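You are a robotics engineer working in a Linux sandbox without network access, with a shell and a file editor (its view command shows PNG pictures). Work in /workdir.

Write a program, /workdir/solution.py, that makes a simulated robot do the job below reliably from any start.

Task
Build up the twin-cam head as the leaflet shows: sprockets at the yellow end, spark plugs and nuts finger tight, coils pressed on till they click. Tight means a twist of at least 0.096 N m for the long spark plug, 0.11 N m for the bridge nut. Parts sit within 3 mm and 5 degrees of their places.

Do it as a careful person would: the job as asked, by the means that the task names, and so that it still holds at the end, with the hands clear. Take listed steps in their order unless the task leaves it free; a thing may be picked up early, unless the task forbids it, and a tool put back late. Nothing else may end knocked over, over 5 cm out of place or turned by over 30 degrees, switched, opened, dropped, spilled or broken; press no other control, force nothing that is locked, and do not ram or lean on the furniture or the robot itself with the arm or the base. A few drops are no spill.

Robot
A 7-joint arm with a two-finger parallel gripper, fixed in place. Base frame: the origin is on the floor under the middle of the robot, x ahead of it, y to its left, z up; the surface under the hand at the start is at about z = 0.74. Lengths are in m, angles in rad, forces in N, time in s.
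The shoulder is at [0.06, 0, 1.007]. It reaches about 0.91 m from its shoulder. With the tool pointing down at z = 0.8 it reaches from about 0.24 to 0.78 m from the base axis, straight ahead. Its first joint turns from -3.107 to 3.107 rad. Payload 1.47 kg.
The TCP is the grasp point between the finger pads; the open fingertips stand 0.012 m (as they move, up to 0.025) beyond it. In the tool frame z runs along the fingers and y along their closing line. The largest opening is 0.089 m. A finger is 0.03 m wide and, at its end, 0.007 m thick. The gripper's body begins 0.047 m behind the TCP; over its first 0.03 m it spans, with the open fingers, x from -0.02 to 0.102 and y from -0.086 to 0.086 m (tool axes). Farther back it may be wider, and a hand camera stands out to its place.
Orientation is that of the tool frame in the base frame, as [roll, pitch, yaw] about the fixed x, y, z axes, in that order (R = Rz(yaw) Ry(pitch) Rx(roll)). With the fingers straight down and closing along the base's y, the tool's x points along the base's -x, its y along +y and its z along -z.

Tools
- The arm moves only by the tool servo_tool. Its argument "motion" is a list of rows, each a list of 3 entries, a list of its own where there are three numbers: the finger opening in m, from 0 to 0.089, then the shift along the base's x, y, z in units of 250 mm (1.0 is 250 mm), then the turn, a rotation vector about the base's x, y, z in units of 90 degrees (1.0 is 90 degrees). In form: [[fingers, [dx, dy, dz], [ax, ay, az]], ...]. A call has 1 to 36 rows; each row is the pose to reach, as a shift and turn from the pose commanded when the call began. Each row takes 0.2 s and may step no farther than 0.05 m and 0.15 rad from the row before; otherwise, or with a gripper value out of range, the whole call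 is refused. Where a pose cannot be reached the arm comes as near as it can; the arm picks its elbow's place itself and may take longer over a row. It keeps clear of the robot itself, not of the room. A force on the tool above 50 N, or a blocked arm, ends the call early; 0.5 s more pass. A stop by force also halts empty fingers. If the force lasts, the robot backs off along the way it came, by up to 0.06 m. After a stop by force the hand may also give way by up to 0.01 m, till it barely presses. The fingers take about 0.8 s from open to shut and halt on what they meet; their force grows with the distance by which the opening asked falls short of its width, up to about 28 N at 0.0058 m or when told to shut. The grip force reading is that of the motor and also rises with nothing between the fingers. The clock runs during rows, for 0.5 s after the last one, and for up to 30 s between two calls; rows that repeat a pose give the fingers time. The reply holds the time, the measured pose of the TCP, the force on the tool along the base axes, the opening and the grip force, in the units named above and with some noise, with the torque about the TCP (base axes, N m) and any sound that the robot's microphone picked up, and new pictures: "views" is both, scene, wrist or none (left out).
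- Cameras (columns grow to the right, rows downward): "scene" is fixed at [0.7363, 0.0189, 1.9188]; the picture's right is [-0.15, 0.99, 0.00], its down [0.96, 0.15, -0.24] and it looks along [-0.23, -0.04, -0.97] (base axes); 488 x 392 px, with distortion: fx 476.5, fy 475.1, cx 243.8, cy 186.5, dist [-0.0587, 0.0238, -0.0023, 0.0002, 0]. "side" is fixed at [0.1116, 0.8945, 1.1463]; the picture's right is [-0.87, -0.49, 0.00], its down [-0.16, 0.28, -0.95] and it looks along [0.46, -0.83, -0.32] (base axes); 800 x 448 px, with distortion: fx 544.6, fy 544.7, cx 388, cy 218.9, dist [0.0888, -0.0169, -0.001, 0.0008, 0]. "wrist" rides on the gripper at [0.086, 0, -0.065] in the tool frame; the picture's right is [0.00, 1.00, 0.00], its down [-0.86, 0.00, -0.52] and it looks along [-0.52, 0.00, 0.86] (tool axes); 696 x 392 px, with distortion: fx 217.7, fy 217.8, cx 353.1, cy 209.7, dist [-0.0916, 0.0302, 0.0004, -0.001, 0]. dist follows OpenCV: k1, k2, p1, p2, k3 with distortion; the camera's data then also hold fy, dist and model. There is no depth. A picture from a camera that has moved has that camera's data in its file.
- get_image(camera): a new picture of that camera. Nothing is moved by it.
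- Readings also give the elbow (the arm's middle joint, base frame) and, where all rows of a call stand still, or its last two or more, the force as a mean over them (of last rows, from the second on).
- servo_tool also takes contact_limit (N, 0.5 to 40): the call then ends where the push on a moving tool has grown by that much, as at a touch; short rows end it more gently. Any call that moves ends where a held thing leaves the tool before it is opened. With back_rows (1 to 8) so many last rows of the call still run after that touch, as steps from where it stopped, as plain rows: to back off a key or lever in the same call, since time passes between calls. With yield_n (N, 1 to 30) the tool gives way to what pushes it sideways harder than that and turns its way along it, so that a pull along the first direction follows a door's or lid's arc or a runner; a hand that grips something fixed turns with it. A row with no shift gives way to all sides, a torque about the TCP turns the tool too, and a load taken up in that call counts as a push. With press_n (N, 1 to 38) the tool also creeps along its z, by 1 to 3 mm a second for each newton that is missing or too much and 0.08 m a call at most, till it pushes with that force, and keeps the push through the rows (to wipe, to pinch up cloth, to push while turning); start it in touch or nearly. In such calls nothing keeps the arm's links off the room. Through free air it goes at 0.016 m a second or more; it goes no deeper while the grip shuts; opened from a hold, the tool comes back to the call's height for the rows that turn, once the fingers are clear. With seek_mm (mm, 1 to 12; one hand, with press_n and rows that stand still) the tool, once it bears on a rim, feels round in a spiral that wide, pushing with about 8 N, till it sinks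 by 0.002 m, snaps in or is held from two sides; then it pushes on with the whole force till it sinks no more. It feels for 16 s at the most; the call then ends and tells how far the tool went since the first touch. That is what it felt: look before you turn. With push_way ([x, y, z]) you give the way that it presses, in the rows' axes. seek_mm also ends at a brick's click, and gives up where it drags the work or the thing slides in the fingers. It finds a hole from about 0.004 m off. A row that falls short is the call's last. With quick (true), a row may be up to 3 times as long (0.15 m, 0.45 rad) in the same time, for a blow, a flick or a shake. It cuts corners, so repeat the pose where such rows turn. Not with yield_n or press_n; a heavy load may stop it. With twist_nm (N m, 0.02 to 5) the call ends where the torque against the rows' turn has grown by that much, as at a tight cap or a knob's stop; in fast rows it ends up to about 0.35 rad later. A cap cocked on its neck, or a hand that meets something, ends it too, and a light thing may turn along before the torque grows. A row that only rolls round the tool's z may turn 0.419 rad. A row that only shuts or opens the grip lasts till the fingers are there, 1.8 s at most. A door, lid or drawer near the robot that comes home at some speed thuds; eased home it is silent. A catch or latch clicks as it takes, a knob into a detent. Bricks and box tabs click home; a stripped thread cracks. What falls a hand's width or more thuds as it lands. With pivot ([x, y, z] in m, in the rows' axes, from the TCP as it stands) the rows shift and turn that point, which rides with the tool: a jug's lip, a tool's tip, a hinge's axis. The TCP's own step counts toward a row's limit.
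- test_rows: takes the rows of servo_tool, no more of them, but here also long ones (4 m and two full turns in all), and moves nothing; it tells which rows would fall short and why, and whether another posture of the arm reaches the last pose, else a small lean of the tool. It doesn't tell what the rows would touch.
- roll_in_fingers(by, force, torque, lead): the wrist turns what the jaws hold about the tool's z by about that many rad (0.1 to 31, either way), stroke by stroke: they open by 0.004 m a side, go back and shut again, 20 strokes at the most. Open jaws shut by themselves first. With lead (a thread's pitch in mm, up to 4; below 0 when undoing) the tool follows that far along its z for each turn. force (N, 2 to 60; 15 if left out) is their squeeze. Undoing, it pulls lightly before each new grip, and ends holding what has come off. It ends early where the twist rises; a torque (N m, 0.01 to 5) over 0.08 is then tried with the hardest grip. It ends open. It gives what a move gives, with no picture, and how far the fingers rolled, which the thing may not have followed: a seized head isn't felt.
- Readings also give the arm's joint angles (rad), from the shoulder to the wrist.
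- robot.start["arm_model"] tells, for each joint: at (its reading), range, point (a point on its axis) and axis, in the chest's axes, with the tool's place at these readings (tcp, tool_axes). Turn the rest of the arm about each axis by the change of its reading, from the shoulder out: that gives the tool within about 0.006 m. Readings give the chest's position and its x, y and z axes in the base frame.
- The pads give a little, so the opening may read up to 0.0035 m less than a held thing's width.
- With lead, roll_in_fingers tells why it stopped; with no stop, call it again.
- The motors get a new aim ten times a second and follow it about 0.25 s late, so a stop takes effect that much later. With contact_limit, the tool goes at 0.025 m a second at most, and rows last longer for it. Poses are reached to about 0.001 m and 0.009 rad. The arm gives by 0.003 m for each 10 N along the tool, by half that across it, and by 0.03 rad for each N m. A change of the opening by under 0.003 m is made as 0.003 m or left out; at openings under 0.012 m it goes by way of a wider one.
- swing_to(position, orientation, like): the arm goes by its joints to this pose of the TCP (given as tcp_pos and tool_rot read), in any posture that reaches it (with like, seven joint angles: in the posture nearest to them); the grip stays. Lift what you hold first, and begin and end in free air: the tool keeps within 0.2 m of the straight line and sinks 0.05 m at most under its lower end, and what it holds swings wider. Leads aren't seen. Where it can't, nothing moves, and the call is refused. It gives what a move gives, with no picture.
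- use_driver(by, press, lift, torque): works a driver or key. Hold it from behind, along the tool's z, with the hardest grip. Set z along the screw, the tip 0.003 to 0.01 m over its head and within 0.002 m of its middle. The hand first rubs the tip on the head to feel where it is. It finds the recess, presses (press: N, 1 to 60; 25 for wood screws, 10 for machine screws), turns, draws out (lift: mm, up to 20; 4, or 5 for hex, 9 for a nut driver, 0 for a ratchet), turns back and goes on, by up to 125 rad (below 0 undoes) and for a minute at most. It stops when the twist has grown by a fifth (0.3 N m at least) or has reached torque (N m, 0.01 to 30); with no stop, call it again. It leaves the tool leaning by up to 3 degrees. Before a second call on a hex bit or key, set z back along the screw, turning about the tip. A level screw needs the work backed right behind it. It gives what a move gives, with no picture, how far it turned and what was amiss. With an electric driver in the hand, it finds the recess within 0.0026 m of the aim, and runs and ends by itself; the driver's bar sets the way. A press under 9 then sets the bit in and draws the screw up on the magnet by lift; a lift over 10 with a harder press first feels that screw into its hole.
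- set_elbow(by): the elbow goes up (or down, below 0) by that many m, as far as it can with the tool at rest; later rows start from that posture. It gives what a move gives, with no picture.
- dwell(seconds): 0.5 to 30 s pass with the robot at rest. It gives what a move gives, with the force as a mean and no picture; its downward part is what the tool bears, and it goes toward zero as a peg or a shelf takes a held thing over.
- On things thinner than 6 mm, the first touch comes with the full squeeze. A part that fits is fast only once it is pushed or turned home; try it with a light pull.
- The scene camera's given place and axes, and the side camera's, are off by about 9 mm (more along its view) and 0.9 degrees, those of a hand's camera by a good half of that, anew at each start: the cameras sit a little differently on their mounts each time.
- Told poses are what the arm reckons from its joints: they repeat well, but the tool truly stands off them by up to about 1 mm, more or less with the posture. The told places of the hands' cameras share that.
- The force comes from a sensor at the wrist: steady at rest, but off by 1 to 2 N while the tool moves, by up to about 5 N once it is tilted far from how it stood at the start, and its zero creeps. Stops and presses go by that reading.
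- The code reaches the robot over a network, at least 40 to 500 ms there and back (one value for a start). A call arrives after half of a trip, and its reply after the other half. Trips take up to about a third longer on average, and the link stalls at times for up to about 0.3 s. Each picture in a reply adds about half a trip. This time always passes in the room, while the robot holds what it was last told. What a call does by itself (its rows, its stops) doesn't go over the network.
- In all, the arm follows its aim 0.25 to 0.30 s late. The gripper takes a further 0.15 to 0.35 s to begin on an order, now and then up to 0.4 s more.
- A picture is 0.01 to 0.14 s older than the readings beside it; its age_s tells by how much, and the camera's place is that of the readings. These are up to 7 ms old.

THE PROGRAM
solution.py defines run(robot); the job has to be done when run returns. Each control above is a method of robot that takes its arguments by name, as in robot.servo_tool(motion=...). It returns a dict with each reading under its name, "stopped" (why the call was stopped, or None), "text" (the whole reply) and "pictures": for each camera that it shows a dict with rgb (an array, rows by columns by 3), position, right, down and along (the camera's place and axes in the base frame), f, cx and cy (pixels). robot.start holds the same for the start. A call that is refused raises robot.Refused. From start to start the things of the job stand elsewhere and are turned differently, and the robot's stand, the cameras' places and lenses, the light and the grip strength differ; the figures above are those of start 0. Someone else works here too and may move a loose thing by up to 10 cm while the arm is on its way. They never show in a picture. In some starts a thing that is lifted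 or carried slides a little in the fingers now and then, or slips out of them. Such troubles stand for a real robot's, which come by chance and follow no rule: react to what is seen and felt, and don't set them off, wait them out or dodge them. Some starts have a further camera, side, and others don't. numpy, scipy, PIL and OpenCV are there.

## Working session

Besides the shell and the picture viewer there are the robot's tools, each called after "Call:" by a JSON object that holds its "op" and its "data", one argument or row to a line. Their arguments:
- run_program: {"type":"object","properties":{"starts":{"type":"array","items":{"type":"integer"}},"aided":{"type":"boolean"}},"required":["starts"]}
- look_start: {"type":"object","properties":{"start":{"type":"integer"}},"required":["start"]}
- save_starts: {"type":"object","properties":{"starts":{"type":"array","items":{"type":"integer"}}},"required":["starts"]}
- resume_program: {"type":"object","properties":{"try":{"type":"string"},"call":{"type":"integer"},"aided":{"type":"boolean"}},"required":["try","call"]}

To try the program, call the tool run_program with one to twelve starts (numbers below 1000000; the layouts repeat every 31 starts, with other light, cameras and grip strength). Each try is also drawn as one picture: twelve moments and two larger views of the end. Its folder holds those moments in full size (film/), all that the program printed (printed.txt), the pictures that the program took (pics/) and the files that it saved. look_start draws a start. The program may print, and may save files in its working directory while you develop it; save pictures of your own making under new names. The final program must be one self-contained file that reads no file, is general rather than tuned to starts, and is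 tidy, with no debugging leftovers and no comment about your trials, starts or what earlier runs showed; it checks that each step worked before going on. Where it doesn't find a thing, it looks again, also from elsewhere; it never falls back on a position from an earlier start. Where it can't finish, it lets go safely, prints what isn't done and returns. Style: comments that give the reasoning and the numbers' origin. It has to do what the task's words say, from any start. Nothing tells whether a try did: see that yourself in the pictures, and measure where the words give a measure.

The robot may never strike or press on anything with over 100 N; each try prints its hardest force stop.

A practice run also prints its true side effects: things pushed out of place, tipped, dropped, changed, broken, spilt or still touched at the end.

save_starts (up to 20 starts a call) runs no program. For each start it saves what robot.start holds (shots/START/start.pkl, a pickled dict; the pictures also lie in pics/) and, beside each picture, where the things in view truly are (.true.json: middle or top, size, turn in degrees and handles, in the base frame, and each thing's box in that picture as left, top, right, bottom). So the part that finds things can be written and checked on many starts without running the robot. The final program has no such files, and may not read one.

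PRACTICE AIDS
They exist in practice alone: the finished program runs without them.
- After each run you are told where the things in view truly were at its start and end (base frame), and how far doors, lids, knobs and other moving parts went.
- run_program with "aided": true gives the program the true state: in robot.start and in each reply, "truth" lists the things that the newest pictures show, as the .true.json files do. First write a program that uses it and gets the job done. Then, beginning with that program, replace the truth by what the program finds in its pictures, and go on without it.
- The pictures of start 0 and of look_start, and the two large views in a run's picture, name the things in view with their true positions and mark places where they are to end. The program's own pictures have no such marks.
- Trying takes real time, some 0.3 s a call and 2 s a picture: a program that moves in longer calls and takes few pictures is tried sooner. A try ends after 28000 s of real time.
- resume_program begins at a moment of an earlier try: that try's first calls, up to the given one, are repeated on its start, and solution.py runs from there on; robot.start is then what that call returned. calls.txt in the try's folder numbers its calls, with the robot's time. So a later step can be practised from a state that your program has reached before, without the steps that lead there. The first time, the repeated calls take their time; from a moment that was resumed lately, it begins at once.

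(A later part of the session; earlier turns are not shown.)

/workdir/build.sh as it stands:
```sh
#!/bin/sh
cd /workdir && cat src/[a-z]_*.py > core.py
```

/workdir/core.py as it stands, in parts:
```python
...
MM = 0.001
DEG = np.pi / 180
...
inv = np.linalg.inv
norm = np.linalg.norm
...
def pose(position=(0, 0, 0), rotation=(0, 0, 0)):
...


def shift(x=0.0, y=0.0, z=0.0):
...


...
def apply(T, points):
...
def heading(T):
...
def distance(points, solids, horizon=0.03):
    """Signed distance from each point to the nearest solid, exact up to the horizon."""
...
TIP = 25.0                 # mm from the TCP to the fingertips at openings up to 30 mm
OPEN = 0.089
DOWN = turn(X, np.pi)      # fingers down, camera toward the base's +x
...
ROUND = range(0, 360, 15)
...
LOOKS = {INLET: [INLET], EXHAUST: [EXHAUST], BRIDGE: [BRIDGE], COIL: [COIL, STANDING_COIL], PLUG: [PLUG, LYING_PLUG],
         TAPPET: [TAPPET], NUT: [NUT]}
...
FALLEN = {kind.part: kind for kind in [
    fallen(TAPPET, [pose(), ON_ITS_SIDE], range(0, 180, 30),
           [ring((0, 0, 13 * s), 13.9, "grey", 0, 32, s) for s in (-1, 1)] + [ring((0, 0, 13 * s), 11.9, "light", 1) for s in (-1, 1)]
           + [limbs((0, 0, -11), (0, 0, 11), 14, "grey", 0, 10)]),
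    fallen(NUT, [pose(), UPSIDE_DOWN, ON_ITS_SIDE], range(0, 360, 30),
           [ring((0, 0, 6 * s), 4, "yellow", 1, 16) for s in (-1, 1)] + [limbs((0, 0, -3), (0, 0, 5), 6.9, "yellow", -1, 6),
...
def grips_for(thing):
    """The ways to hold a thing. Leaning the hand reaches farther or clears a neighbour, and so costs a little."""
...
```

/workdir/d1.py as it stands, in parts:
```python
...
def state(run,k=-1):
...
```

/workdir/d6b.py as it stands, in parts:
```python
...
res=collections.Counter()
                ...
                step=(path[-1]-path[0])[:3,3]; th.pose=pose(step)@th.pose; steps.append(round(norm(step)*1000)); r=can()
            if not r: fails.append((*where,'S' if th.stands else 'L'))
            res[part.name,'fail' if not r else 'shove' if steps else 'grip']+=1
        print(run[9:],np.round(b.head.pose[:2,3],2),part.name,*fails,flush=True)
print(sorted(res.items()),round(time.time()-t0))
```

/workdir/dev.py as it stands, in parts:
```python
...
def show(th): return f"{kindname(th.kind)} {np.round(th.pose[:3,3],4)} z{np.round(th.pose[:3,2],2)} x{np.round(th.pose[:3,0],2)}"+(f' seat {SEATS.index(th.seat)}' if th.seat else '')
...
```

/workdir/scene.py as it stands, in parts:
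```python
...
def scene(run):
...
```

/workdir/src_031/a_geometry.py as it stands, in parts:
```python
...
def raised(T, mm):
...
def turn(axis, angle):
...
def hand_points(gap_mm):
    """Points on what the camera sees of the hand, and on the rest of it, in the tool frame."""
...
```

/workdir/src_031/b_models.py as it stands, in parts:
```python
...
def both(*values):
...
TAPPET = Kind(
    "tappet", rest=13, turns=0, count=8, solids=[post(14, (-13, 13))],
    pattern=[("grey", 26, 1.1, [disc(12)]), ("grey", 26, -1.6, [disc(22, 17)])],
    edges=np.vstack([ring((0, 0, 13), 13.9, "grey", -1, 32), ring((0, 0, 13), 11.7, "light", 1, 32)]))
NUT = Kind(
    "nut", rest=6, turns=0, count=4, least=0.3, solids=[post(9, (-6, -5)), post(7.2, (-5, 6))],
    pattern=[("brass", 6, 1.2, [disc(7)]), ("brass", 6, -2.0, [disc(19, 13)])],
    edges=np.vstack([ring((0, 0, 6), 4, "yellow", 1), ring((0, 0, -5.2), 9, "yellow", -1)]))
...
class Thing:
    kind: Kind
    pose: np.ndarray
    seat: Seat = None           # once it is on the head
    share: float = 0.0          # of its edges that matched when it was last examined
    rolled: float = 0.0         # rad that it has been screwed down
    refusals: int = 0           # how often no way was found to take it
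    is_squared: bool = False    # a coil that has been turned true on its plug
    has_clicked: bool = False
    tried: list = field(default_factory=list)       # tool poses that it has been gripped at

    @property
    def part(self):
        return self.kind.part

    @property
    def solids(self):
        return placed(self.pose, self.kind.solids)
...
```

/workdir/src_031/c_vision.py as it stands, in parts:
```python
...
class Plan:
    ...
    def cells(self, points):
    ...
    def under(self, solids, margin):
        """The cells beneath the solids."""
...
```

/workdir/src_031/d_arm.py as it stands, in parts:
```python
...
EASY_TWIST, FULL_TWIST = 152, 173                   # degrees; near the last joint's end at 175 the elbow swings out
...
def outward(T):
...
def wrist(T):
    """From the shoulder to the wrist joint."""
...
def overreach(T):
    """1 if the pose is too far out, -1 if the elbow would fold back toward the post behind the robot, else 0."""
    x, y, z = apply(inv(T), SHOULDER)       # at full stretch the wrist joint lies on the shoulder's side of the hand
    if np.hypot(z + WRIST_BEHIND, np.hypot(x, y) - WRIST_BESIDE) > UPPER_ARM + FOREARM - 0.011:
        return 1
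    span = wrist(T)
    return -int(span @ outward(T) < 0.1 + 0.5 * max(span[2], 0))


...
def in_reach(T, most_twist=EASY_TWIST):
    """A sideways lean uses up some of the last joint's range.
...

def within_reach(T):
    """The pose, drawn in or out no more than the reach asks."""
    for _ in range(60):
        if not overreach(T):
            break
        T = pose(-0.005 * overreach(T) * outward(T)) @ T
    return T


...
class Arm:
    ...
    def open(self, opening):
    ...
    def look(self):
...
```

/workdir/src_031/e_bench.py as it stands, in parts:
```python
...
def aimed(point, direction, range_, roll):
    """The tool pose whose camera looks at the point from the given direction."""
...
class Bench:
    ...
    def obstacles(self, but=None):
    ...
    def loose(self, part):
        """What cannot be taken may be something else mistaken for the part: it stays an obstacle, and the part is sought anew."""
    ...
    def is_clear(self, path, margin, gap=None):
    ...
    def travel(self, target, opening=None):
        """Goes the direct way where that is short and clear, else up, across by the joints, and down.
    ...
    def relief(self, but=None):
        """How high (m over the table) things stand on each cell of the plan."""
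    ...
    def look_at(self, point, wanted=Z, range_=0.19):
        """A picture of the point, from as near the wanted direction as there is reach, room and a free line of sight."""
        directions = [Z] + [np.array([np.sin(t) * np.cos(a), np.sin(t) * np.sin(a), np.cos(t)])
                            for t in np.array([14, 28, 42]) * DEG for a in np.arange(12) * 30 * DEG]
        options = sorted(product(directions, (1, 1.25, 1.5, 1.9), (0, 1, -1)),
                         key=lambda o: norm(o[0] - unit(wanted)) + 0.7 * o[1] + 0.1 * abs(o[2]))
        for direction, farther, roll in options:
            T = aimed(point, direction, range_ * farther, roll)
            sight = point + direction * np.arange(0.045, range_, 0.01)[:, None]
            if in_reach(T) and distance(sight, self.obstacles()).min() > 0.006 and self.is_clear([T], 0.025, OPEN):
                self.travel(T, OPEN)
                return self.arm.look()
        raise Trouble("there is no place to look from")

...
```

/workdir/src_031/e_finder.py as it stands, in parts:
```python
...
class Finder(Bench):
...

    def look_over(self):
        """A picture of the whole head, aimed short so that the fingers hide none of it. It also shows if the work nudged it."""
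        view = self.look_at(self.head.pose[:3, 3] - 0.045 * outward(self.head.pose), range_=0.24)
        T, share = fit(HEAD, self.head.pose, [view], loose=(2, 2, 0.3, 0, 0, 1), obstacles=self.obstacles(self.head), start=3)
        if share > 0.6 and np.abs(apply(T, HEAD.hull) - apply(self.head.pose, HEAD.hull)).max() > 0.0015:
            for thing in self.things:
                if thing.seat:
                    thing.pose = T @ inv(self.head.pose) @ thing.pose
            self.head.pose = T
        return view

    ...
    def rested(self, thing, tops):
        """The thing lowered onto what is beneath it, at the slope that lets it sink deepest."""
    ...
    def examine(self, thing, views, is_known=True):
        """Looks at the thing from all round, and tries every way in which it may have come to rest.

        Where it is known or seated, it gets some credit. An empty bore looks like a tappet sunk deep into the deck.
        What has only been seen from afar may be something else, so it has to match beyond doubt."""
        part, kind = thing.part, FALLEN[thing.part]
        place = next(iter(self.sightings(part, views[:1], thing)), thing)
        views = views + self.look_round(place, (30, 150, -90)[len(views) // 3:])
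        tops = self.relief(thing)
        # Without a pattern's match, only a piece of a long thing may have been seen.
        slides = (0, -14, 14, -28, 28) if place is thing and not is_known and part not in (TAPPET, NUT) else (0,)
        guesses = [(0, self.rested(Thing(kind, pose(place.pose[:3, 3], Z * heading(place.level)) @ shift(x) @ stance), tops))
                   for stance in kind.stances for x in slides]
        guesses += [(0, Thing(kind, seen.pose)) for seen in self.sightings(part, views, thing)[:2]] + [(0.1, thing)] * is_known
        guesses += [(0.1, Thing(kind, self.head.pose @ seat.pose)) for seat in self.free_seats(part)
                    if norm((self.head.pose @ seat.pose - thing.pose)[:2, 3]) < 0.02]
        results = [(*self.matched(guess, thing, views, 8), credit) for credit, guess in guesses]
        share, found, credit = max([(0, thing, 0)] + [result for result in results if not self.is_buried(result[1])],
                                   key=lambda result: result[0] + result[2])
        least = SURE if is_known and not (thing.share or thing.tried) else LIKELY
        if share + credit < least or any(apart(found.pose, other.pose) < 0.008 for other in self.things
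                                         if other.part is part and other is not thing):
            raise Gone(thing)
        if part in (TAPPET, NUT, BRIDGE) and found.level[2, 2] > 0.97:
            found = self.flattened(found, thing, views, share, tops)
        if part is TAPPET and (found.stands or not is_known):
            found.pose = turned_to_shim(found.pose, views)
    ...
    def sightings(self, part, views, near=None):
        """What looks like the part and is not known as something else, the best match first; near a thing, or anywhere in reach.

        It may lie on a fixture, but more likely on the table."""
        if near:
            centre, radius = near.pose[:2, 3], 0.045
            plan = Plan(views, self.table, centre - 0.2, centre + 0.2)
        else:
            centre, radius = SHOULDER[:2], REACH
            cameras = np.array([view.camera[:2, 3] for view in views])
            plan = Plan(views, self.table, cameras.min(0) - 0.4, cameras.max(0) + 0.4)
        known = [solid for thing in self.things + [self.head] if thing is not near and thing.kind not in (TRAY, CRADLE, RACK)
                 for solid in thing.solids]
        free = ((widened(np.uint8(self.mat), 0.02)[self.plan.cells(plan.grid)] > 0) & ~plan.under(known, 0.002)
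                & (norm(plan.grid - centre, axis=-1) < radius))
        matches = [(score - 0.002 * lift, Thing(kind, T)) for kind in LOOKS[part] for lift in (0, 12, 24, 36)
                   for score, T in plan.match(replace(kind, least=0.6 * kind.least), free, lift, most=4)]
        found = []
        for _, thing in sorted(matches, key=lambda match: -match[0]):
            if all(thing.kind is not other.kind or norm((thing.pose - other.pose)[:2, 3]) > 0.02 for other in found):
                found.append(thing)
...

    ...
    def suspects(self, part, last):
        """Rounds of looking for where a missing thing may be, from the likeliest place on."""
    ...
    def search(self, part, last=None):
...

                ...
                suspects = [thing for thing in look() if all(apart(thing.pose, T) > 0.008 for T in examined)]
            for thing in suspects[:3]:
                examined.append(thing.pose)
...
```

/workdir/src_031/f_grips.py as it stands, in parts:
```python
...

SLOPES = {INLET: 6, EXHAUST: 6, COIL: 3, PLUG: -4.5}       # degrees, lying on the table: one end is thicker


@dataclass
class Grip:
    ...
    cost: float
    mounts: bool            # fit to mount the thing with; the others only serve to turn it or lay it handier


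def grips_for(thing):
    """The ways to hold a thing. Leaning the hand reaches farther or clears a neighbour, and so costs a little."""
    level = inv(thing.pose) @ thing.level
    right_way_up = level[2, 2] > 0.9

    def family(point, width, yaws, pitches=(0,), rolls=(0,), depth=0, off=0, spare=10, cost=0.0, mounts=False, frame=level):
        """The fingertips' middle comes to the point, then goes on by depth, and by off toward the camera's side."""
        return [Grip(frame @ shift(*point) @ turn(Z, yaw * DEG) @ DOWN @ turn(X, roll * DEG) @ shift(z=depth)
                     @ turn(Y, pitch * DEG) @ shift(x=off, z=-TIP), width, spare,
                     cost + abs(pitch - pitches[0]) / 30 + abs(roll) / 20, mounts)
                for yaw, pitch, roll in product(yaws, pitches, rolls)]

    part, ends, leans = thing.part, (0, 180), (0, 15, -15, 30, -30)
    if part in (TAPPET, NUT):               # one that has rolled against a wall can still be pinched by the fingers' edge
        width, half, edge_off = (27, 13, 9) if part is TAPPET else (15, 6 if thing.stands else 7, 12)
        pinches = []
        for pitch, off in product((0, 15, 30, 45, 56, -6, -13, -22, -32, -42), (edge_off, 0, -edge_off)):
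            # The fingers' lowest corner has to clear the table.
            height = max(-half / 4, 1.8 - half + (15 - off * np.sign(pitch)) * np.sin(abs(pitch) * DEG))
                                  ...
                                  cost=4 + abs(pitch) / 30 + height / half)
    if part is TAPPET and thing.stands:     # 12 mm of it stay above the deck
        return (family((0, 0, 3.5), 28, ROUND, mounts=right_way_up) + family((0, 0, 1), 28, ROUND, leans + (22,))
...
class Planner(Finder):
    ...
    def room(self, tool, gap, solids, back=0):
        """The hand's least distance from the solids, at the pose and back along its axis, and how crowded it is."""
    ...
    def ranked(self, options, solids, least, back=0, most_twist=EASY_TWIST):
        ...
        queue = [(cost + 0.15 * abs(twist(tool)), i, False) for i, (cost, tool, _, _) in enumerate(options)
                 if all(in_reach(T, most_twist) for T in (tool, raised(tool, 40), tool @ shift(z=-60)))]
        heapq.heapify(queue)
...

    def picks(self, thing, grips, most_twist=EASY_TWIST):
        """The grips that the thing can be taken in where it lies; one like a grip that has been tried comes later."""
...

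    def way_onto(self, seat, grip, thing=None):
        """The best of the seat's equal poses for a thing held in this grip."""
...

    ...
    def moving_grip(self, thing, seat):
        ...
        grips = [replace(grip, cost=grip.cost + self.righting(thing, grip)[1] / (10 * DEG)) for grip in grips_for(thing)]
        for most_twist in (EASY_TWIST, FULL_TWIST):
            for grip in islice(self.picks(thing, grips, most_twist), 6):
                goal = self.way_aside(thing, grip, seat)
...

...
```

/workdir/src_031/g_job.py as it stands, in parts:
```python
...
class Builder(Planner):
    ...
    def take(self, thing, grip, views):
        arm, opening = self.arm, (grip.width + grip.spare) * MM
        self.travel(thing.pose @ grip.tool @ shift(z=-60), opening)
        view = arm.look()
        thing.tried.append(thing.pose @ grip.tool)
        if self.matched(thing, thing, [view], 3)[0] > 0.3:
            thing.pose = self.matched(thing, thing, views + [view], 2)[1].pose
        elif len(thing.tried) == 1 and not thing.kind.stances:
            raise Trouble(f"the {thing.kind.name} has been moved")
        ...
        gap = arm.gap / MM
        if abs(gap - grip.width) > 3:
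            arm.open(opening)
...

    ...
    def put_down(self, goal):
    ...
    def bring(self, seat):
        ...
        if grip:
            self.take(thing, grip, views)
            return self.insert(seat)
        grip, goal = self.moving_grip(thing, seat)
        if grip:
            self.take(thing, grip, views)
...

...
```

View /workdir/pv.png

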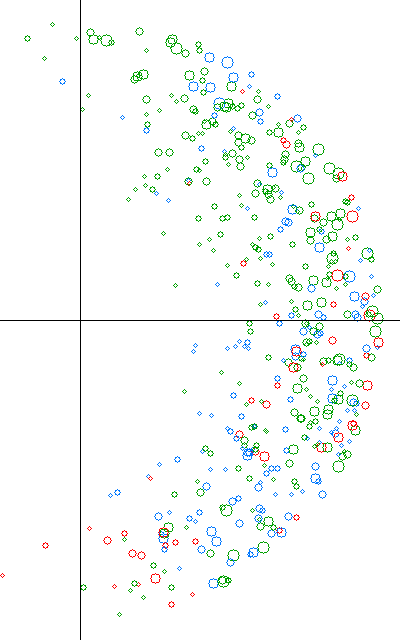

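```bash
cd /workdir && python3 - <<'E'
import re
def sub(f,a,b):
    s=open(f).read(); assert s.count(a)==1,(f,a,s.count(a)); open(f,'w').write(s.replace(a,b))
sub('src/d_arm.py',"    return -int(span @ outward(T) < 0.1 + 0.5 * max(span[2], 0))","    return -int(span @ outward(T) < 0.1 + 0.5 * max(span[2], 0) or span[0] < 0.02)")
sub('src/e_bench.py','''        for direction, farther, roll in options:
            T = aimed(point, direction, range_ * farther, roll)
            sight = point + direction * np.arange(0.045, range_, 0.01)[:, None]
            if in_reach(T) and distance(sight, self.obstacles()).min() > 0.006 and self.is_clear([T], 0.025, OPEN):
                self.travel(T, OPEN)
                return self.arm.look()
''','''        missed = []
        for direction, farther, roll in options:
            T = aimed(point, direction, range_ * farther, roll)
            if not in_reach(T) or any(norm(wrist(T) - wrist(other)) < 0.06 for other in missed):
                continue
            sight = point + direction * np.arange(0.045, range_, 0.01)[:, None]
            if distance(sight, self.obstacles()).min() > 0.006 and self.is_clear([T], 0.025, OPEN):
                with suppress(Short):
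                    self.travel(T, OPEN)
                    return self.arm.look()
                missed.append(T)
''')
sub('src/g_job.py','''        self.travel(thing.pose @ grip.tool @ shift(z=-60), opening)
        view = arm.look()
        thing.tried.append(thing.pose @ grip.tool)
''','''        thing.tried.append(thing.pose @ grip.tool)
        self.travel(thing.pose @ grip.tool @ shift(z=-60), opening)
        view = arm.look()
''')
sub('src/g_job.py','''            self.take(thing, grip, views)
            return self.put_down(goal)
''','''            self.take(thing, grip, views)
            thing.tried.append(goal)
            return self.put_down(goal)
''')
sub('src/b_models.py',"# tool poses that it has been gripped at","# poses that it has been gripped or put down at")
sub('src/e_finder.py','''        tops = self.relief(thing)
        # Without''','''        tops, seen = self.relief(thing), self.sightings(part, views, thing)[:2]
        places = [place]
        for other in seen[:1] + [thing]:        # the best match in one picture may be on a neighbour
            if all(norm((other.pose - at.pose)[:2, 3]) > 0.012 for at in places):
                places.append(other)
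        # Without''')
sub('src/e_finder.py','''        guesses = [(0, self.rested(Thing(kind, pose(place.pose[:3, 3], Z * heading(place.level)) @ shift(x) @ stance), tops))
                   for stance in kind.stances for x in slides]
        guesses += [(0, Thing(kind, seen.pose)) for seen in self.sightings(part, views, thing)[:2]] + [(0.1, thing)] * is_known
''','''        guesses = [(0, self.rested(Thing(kind, pose(at.pose[:3, 3], Z * heading(at.level)) @ shift(x) @ stance), tops))
                   for at, stance, x in product(places, kind.stances, slides)]
        guesses += [(0, Thing(kind, other.pose)) for other in seen] + [(0.1, thing)] * is_known
''')
sub('src/e_finder.py','''key=lambda result: result[0] + result[2])''','''key=lambda result: result[0] + result[2] - self.unlikeliness(result[1]))''')
sub('src/e_finder.py','''    def look_over(self):''','''    def unlikeliness(self, thing):
        """What a match loses by reaching into the table deeper than the 1.5 mm by which pictures may err."""
        depth = (self.table - apply(thing.pose, thing.part.hull)[:, 2].min()) / MM
        return np.clip(0.06 * (depth - 1.5), 0, 0.2) if thing.part in (TAPPET, NUT) else 0

    def look_over(self):''')
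E
./build.sh; sed -n '/^def hull_of\|def hull(/,/^$/p' core.py; sed -n '/^def distance/,/^def /p' core.py
```

```text
    def hull(self):
        return skin(self.solids, 0.006)

def distance(points, solids, horizon=0.03):
    """Signed distance from each point to the nearest solid, exact up to the horizon."""
    nearest, points = np.full(len(points), horizon), points.T.copy()
    low, high = points.min(1) - horizon, points.max(1) + horizon
    for S, half, is_round in solids:
        extent = np.abs(S[:3, :3]) @ half
        if max(*(low - S[:3, 3] - extent), *(S[:3, 3] - extent - high)) > 0:
            continue
        q = np.abs(S[:3, :3].T @ (points - S[:3, 3:]))
        d = np.array([np.sqrt(q[0] ** 2 + q[1] ** 2), q[2]]) - half[1:, None] if is_round else q - half[:, None]
        near = np.flatnonzero(d.max(0) < nearest)
        d = d[:, near]
        nearest[near] = np.minimum(nearest[near], norm(np.maximum(d, 0), axis=0) + np.minimum(d.max(0), 0))
    return nearest


def skin(solids, step):
```

```bash
cd /workdir && cat > d27.py <<'E'
from scene import *
from scipy.optimize import differential_evolution
cases={'033_start67':[(123,-79),(-72,104),(122,-89),(128,-57)],'033_start68':[(-34,108),(-114,13),(126,-74),(-35,95)],'033_start69':[(83,-93),(-119,7),(131,-62)],'033_start73':[(123,61),(-114,8),(-123,34),(114,-50),(-113,40),(-113,70),(0,-93)]}
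rng=np.random.default_rng(0)
for run,cs in cases.items():
    b=scene(run); first=14; done={s.part for s in SEATS[:first]}
    b.things=[t for t in b.things if t.part not in done and t.part is not NUT]+[Thing(s.part,b.head.pose@s.pose,s) for s in SEATS[:first]]
    sol=b.obstacles()
    for u,v in cs:
        p=apply(b.head.pose,np.array([u,v,-74])*MM)
        def tool(x,gap):
            yaw,pitch,roll,off=x
            T=pose(p)@turn(Z,yaw*DEG)@DOWN@turn(X,roll*DEG)@turn(Y,pitch*DEG)@shift(x=off,z=-TIP)
            low=apply(T,hand_points(gap)[0])[:,2].min()
            h=max(b.table+.0015-low,0)/MM
            return raised(T,max(h,3)),h
        out=[]
        for rollmax,hmax in((0.01,3),(30,5)):
            def f(x):
                T,h=tool(x,22)
                if h>hmax: return .05+h*MM
                if not all(in_reach(U,173) for U in (T,raised(T,40),T@shift(z=-60))): return .045
                return -max(b.room(T,22,sol,60)[0],-.04)
            r=differential_evolution(f,[(0,360),(-45,65),(-rollmax,rollmax),(-13,13)],popsize=12,maxiter=14,polish=False,seed=1)
            out.append(f'{-r.fun*1000:5.1f} {np.round(r.x)}')
        print(run[9:],(u,v),*out,flush=True)
E
timeout 570 python3 d27.py
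```

```text
67 (123, -79)  -1.8 [225. -37.  -0.  -3.]  -0.6 [223. -27.   4.   1.]
67 (-72, 104)  -0.4 [337. -15.   0.   5.]   3.4 [ 5. -6.  9.  9.]
67 (122, -89)   2.7 [234. -30.  -0.  -9.]   1.9 [232. -28.   9.  -8.]
67 (128, -57)  -1.6 [213. -33.  -0.  -2.]   1.9 [45. 53. 13. 13.]
68 (-34, 108)  -0.7 [340.   1.   0.  12.]  -0.9 [351.  -6.  -3.  -6.]
68 (-114, 13)  -7.1 [267.  16.   0. -11.]  -8.3 [ 67.  -8. -17.   3.]
68 (126, -74)   2.0 [49. 59. -0.  7.]   4.5 [74. 49. -9.  7.]
68 (-35, 95)  -1.8 [ 9. -7.  0.  5.]  -1.7 [357.  -9.   6.   6.]
69 (83, -93)  -7.1 [ 34.  14.  -0. -10.]  -4.6 [206. -10.   3.  10.]
69 (-119, 7)  -4.2 [ 70. -22.   0.   4.]  -1.5 [ 64. -23.  -1.   7.]
69 (131, -62)   1.9 [83. 55.  0. 10.]   5.9 [270. -41.   1. -13.]
73 (123, 61)   0.3 [282. -33.   0.  -1.]  -1.6 [ 92.  46. -10.  11.]
73 (-114, 8)  -6.5 [ 69. -18.  -0.  10.]  -6.9 [ 93. -12. -16.   3.]
73 (-123, 34)   3.1 [ 68. -23.   0.   4.]   2.5 [ 62. -19.  -8.   5.]
73 (114, -50)  -4.9 [77. 59. -0.  8.]  -8.3 [ 76.  13.   7. -13.]
73 (-113, 40)  -3.9 [ 83. -27.   0.   2.]  -2.2 [270.  53.   1.   5.]
73 (-113, 70)  -2.0 [ 90. -23.   0.   4.]  -2.3 [271.  16.  -9.  -6.]
73 (0, -93)  -4.8 [ 3. 23.  0. -3.]   2.9 [191. -10.   3.  12.]
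```

```bash
cd /workdir && python3 - <<'E'
def sub(f,a,b):
    s=open(f).read(); assert s.count(a)==1,(f,a,s.count(a)); open(f,'w').write(s.replace(a,b))
f='src/f_grips.py'
s=open(f).read()
a=s.index("    if part in (TAPPET, NUT):               # one that has rolled"); b=s.index("    if part is TAPPET and thing.stands:")
s=s[:a]+'''    pinches = [grip for angles in PINCHES if (grip := pinch(thing, *angles))] if part in (TAPPET, NUT) else []
'''+s[b:]
open(f,'w').write(s)
sub(f,'''# fit to mount the thing with; the others only serve to turn it or lay it handier
''','''# fit to mount the thing with; the others only serve to turn it or lay it handier
    slack: float = 3.0      # mm by which the shut fingers may miss the width


def pinch(thing, yaw, pitch, roll, off):
    """A tappet or nut that has rolled against a wall can still be pinched by the fingers' edge.

    Angles are in degrees, and off is 1 at that edge. None if the table keeps the pads from getting far enough onto it."""
    width, half, edge = (27, 13, 9) if thing.part is TAPPET else (15, 6 if thing.stands else 7, 12)
    level = inv(thing.pose) @ thing.level
    tool = turn(Z, yaw * DEG) @ DOWN @ turn(X, roll * DEG) @ turn(Y, pitch * DEG) @ shift(x=off * edge, z=-TIP)
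    # Taken askew it is wider, and it may or may not turn square between the pads.
    askew = max(np.ptp(thing.part.hull @ (level @ tool)[:3, 1]) / MM - width - 3, 0)
    spare = 9 if thing.stands else 11
    corners = np.array(list(product(both(15), both((width + askew + spare) / 2 + 8), [TIP]))) * MM
    height = max(-half / 4, 1.8 - half - apply(tool, corners)[:, 2].min() / MM)
    if abs(off) > 1 or height > (half - 3 if thing.stands else half / 4):
        return None
    return Grip(level @ shift(z=height) @ tool, width + askew / 2, spare + askew / 2,
                4 + abs(pitch) / 30 + height / half + askew / 4, False, 3.5 + askew / 2)
''')
sub(f,'''one end is thicker
''','''one end is thicker
PINCHES = list(product(ROUND, (0, 15, 30, 45, 56, -6, -13, -22, -32, -42), [0], (1, 0, -1)))
''')
sub(f,'''    def way_onto(self''','''    def squeezed_in(self, thing):
        """For a tappet or nut in a corner: the least hindered pinches, varied by trial and error till the hand fits.

        The solids are drawn about a millimetre too large each, and every refusal uses up more of that."""
        solids, chance = self.obstacles(thing), np.random.default_rng(len(thing.tried) + thing.refusals)

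        def rated(angles):
            grip = pinch(thing, *angles)
            if not grip or not is_approachable(thing.pose @ grip.tool, FULL_TWIST):
                return -1, angles
            return self.room(thing.pose @ grip.tool, grip.width + grip.spare, solids, 60)[0], angles

        bests = sorted(map(rated, PINCHES), reverse=True)[:8] if thing.part in (TAPPET, NUT) else []
        for step in np.linspace(1, 0.1, 150):
            bests = [max(best, rated(tuple(chance.normal(best[1], step * np.array([8, 8, 5, 0.4]))))) for best in bests]
        yield from (pinch(thing, *angles) for gap, angles in sorted(bests, reverse=True) if gap > (1 - 1.7 * thing.refusals) * MM)

    def way_onto(self''')
sub(f,'''                 if all(in_reach(T, most_twist) for T in (tool, raised(tool, 40), tool @ shift(z=-60)))]''','''                 if is_approachable(tool, most_twist)]''')
sub(f,'''        for most_twist in (EASY_TWIST, FULL_TWIST):
            for grip in islice(self.picks(thing, grips, most_twist), 6):''','''        for choices in (self.picks(thing, grips), self.picks(thing, grips, FULL_TWIST), self.squeezed_in(thing)):
            for grip in islice(choices, 6):''')
sub('src/d_arm.py','''def within_reach(T):''','''def is_approachable(T, most_twist):
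    return all(in_reach(near, most_twist) for near in (T, raised(T, 40), T @ shift(z=-60)))


def within_reach(T):''')
sub('src/g_job.py','abs(gap - grip.width) > 3:','abs(gap - grip.width) > grip.slack:')
s=open('d6b.py').read()
s=s.replace("            if not r: fails","            if not r:\n                th.refusals=2; r=any(b.squeezed_in(th)); res[part.name,'squeezed']+=r\n            if not r: fails")
open('d6b.py','w').write(s)
E
./build.sh; python3 --version; timeout 560 python3 d6b.py 5 nt 10 033_start67 033_start68 033_start69 033_start73
```

```text
Python 3.13.15
67 [ 0.52 -0.  ] nut
67 [ 0.52 -0.  ] tappet
68 [ 0.57 -0.1 ] nut (-119, 7, 'S')
68 [ 0.57 -0.1 ] tappet
69 [0.42 0.05] nut (114, -50, 'L') (89, -92, 'S')
69 [0.42 0.05] tappet
73 [ 0.52 -0.  ] nut (-119, 22, 'L')
73 [ 0.52 -0.  ] tappet
[(('nut', 'fail'), 4), (('nut', 'grip'), 36), (('nut', 'squeezed'), 16), (('tappet', 'grip'), 40), (('tappet', 'squeezed'), 4)] 317
```

```bash
cd /workdir && sed -n '/^class Plan:/,/^def /p' core.py; sed -n '/^TAPPET = /,/^[A-Z]* = /p' core.py | head -8; grep -n -A8 "^LOOKS" core.py; python3 - <<'E'
from dev import *
t=time.time(); g=grips_for(Thing(TAPPET,pose())); print(len(g),time.time()-t)
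E
grep "    tappet" runs/033_start70/log.txt
```

```text
class Plan:
    """Pictures laid flat onto level planes and averaged: only what lies at a plane's height stays sharp."""
    CELL = 0.002

    def __init__(self, views, table, low, high):
        self.views, self.table, self.low = views, table, np.array(low, float)
        self.shape = tuple(fft.next_fast_len(int(n), True) for n in (np.array(high) - low) / self.CELL)
        self.grid = self.low + np.moveaxis(np.indices(self.shape), 0, -1) * self.CELL
        self.masks = [view.unhidden() for view in views]
        self.layers = {}

    def cells(self, points):
        cells = np.rint((points[..., :2] - self.low) / self.CELL).astype(int)
        return tuple(np.moveaxis(np.clip(cells, 0, np.array(self.shape) - 1), -1, 0))

    def layer(self, colour, height):
        if (colour, height) not in self.layers:
            coarse = self.grid[::4, ::4]
            points = np.dstack([coarse, np.full(coarse.shape[:2], self.table + height * MM)])
            cells = np.moveaxis(np.indices(self.shape)[::-1], 0, -1) / 4
            total, weights = np.zeros(self.shape, np.float32), np.full(self.shape, 1e-4, np.float32)
            for view, mask in zip(self.views, self.masks):
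                rays = view.camera[:3, 3] - points
                # Steep views count most: in them tall things hide least.
                steep = np.maximum(rays[..., 2] / norm(rays, axis=-1), 0) ** 6
                fine = sample(np.dstack([view.project(points), steep]).astype(np.float32), cells)
                weight = fine[..., 2] * sample(mask, fine[..., :2], cv2.INTER_NEAREST)
                total += weight * view.colour(colour, fine[..., :2])
                weights += weight
            self.layers[colour, height] = total / weights
        return self.layers[colour, height]

    def score(self, kind, places, lift):
        """The pattern's score at places given as rows of x, y, yaw."""
        total = 0
        for colour, height, weight, patches in kind.pattern:
            points = np.vstack(patches)
            points = points[::1 + len(points) // 500] @ (1, 1j)
            at = (places[:, :1] + 1j * places[:, 1:2] + np.exp(1j * places[:, 2:]) * points - self.low @ (1, 1j)) / self.CELL
            total = total + weight * sample(self.layer(colour, height + lift), np.dstack([at.imag, at.real])).mean(1)
        return total

    def match(self, kind, allowed=True, lift=0, most=None):
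        """The best separate matches of a kind's pattern, as (score, pose)."""
        step = 8 * DEG
        best, best_yaw = np.full(self.shape, -9.0), np.zeros(self.shape)
        spectra = {(c, h): fft.rfft2(self.layer(c, h + lift)) for c, h, _, _ in kind.pattern}
        for yaw in np.arange(0, max(kind.turns, 1) * DEG, step):
            kernels = {key: np.zeros(self.shape, np.float32) for key in spectra}
            for colour, height, weight, patches in kind.pattern:
                at = -np.exp(1j * yaw) * (np.vstack(patches) @ (1, 1j)) / self.CELL
                cells = tuple(np.rint(v).astype(int) % n for v, n in zip((at.real, at.imag), self.shape))
                np.add.at(kernels[colour, height], cells, weight / len(at))
            score = fft.irfft2(sum(spectra[key] * fft.rfft2(kernels[key]) for key in spectra), self.shape)
            best_yaw[score > best] = yaw
            best = np.maximum(best, score)
        best = np.where(allowed, best, -9)
        found = []
        for _ in range(most or kind.count + 3):
            cell = np.unravel_index(best.argmax(), self.shape)
            if best[cell] < 0.6 * kind.least:
                break
            place = np.r_[self.grid[cell], best_yaw[cell]]
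            for scale in (1, 0.5, 0.25):
                places = place + scale * np.array(list(product(*[range(-2, 3)] * 3))) * (
                    self.CELL, self.CELL, step / 4 if kind.turns else 0)
                scores = self.score(kind, places, lift)
                place = places[scores.argmax()]
            T = pose((*place[:2], self.table + (kind.rest + lift) * MM), Z * place[2]) @ kind.stance
            best[self.under(placed(T, kind.solids), 0.006)] = -9
            best[norm(self.grid - self.grid[cell], axis=-1) < 0.012] = -9
            if scores.max() >= kind.least:
                found.append((scores.max(), T))
        return sorted(found, key=lambda match: -match[0])

    def under(self, solids, margin):
        """The cells beneath the solids."""
        covered = np.zeros(self.shape, np.uint8)
        for solid in solids:
            cells = (skin([solid], np.max(solid[1]) / 2)[:, :2] - self.low) / self.CELL
            cv2.fillConvexPoly(covered, cv2.convexHull(np.rint(cells[:, ::-1]).astype(np.int32)), 1)
        return cv2.distanceTransform(1 - covered, cv2.DIST_L2, 3) <= margin / self.CELL


def outline(kind, T, viewpoint):
TAPPET = Kind(
    "tappet", rest=13, turns=0, count=8, solids=[post(14, (-13, 13))],
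    pattern=[("grey", 26, 1.1, [disc(12)]), ("grey", 26, -1.6, [disc(22, 17)])],
    edges=np.vstack([ring((0, 0, 13), 13.9, "grey", -1, 32), ring((0, 0, 13), 11.7, "light", 1, 32)]))

NUT = Kind(
383:LOOKS = {INLET: [INLET], EXHAUST: [EXHAUST], BRIDGE: [BRIDGE], COIL: [COIL, STANDING_COIL], PLUG: [PLUG, LYING_PLUG],
384-         TAPPET: [TAPPET], NUT: [NUT]}
385-
386-
387-def fallen(part, stances, yaws, edges):
388-    """After a fall a thing may lie any way up and on any background, so all its edges count."""
389-    return replace(part, edges=np.vstack(edges), loose=(6, 6, 6, 10 * (part is not COIL), 10, 10),
390-                   stances=tuple(turn(Z, yaw * DEG) @ stance for stance in stances
391-                                 for yaw in (yaws if abs(stance[2, 2]) < 0.5 or part.turns else (0,))))
1008 0.05080080032348633
    tappet [0.4425 0.4337 0.7533] 0
    tappet [0.3723 0.0367 0.7537] 0
    tappet [0.4379 0.3833 0.7535] 0
    tappet [0.7977 0.2581 0.7535] 0
    tappet [0.4047 0.1284 0.7537] 0
    tappet [0.6801 0.4924 0.7534] 0
    tappet [0.7188 0.1251 0.7534] 0
    tappet [0.3322 0.2855 0.7539] 0
```

```bash
cd /workdir && python3 - <<'E'
def sub(f,a,b):
    s=open(f).read(); assert s.count(a)==1,(f,a,s.count(a)); open(f,'w').write(s.replace(a,b))
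f='src/e_finder.py'
sub(f,'''        It may lie on a fixture, but more likely on the table."""''','''        It may lie on a fixture, but more likely on the table; a match on a known thing's very rim is more likely that thing."""''')
sub(f,'''        matches = [(score - 0.002 * lift, Thing(kind, T)) for kind in LOOKS[part] for lift in (0, 12, 24, 36)
''','''        rims = plan.under(known, 0.005) & (not near)
        matches = [(score - 0.002 * lift - 0.2 * rims[plan.cells(T[:3, 3])], Thing(kind, T))
                   for kind in LOOKS[part] for lift in (0, 12, 24, 36)
''')
sub(f,"for thing in suspects[:3]:","for thing in suspects[:4]:")
E
./build.sh; cat > d28.py <<'E'
from d1 import *
b,L,V=state('033_start73')
for t in b.loose(NUT): b.things.remove(t)
class A: pass
def replay(b,th,ids,**k):
    it=iter(ids[1:]); b.look_at=lambda *a,**k: V[next(it)]; b.things.append(th); t=time.time()
    try: b.examine(th,[V[ids[0]]],**k); print('found',show(th),round(th.share,2),round(time.time()-t,1))
    except Gone: print('gone')
    b.things.remove(th)
replay(b,Thing(NUT,pose((0.5803,0.1669,0.7476))),[177,178,179,180],is_known=False)
replay(b,Thing(FALLEN[NUT],pose((0.5799,0.1666,0.7476))),[181,182,183,184])
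b,L,V=state('033_start70',6)
b.things=[t for t in b.things if not(t.part is TAPPET and norm(t.pose[:2,3]-(.433,.238))<.02)]
replay(b,Thing(TAPPET,pose((0.5051,0.2663,0.7537))),[213,214,215,216],is_known=False)
ids=[i for i,v in enumerate(L['views']) if v['who']=='sweep' and 1660<v['time']<1730]
print(ids,[np.round(t.pose[:3,3],3) for t in b.sightings(TAPPET,[V[i] for i in ids])[:5]])
print([np.round(t.pose[:3,3],3) for t in b.sightings(TAPPET,[V[182]])[:6]])
E
python3 d28.py; timeout 400 python3 mock.py 017_start1 2>&1 | tail -3
```

```text
found F_NUT [0.58   0.1668 0.7476] z[-0.  0.  1.] x[ 1.    0.03 -0.  ] 0.69 1.8
found F_NUT [0.58   0.167  0.7476] z[-0. -0.  1.] x[ 1.    0.04 -0.  ] 0.68 1.9
found F_TAPPET [0.5053 0.2705 0.7555] z[ 1.   -0.04  0.  ] x[ 0.  0. -1.] 0.68 2.0
[195, 196, 197, 198, 199, 200, 201, 202, 203, 204] [array([0.505, 0.266, 0.754]), array([0.675, 0.486, 0.766]), array([0.776, 0.262, 0.79 ]), array([0.374, 0.208, 0.754]), array([0.649, 0.494, 0.79 ])]
[array([0.766, 0.264, 0.778]), array([0.655, 0.476, 0.778]), array([0.5  , 0.226, 0.778]), array([0.499, 0.271, 0.766]), array([0.381, 0.224, 0.79 ]), array([ 0.761, -0.031,  0.754])]
The head is built up.
sim 1518 real 31
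```

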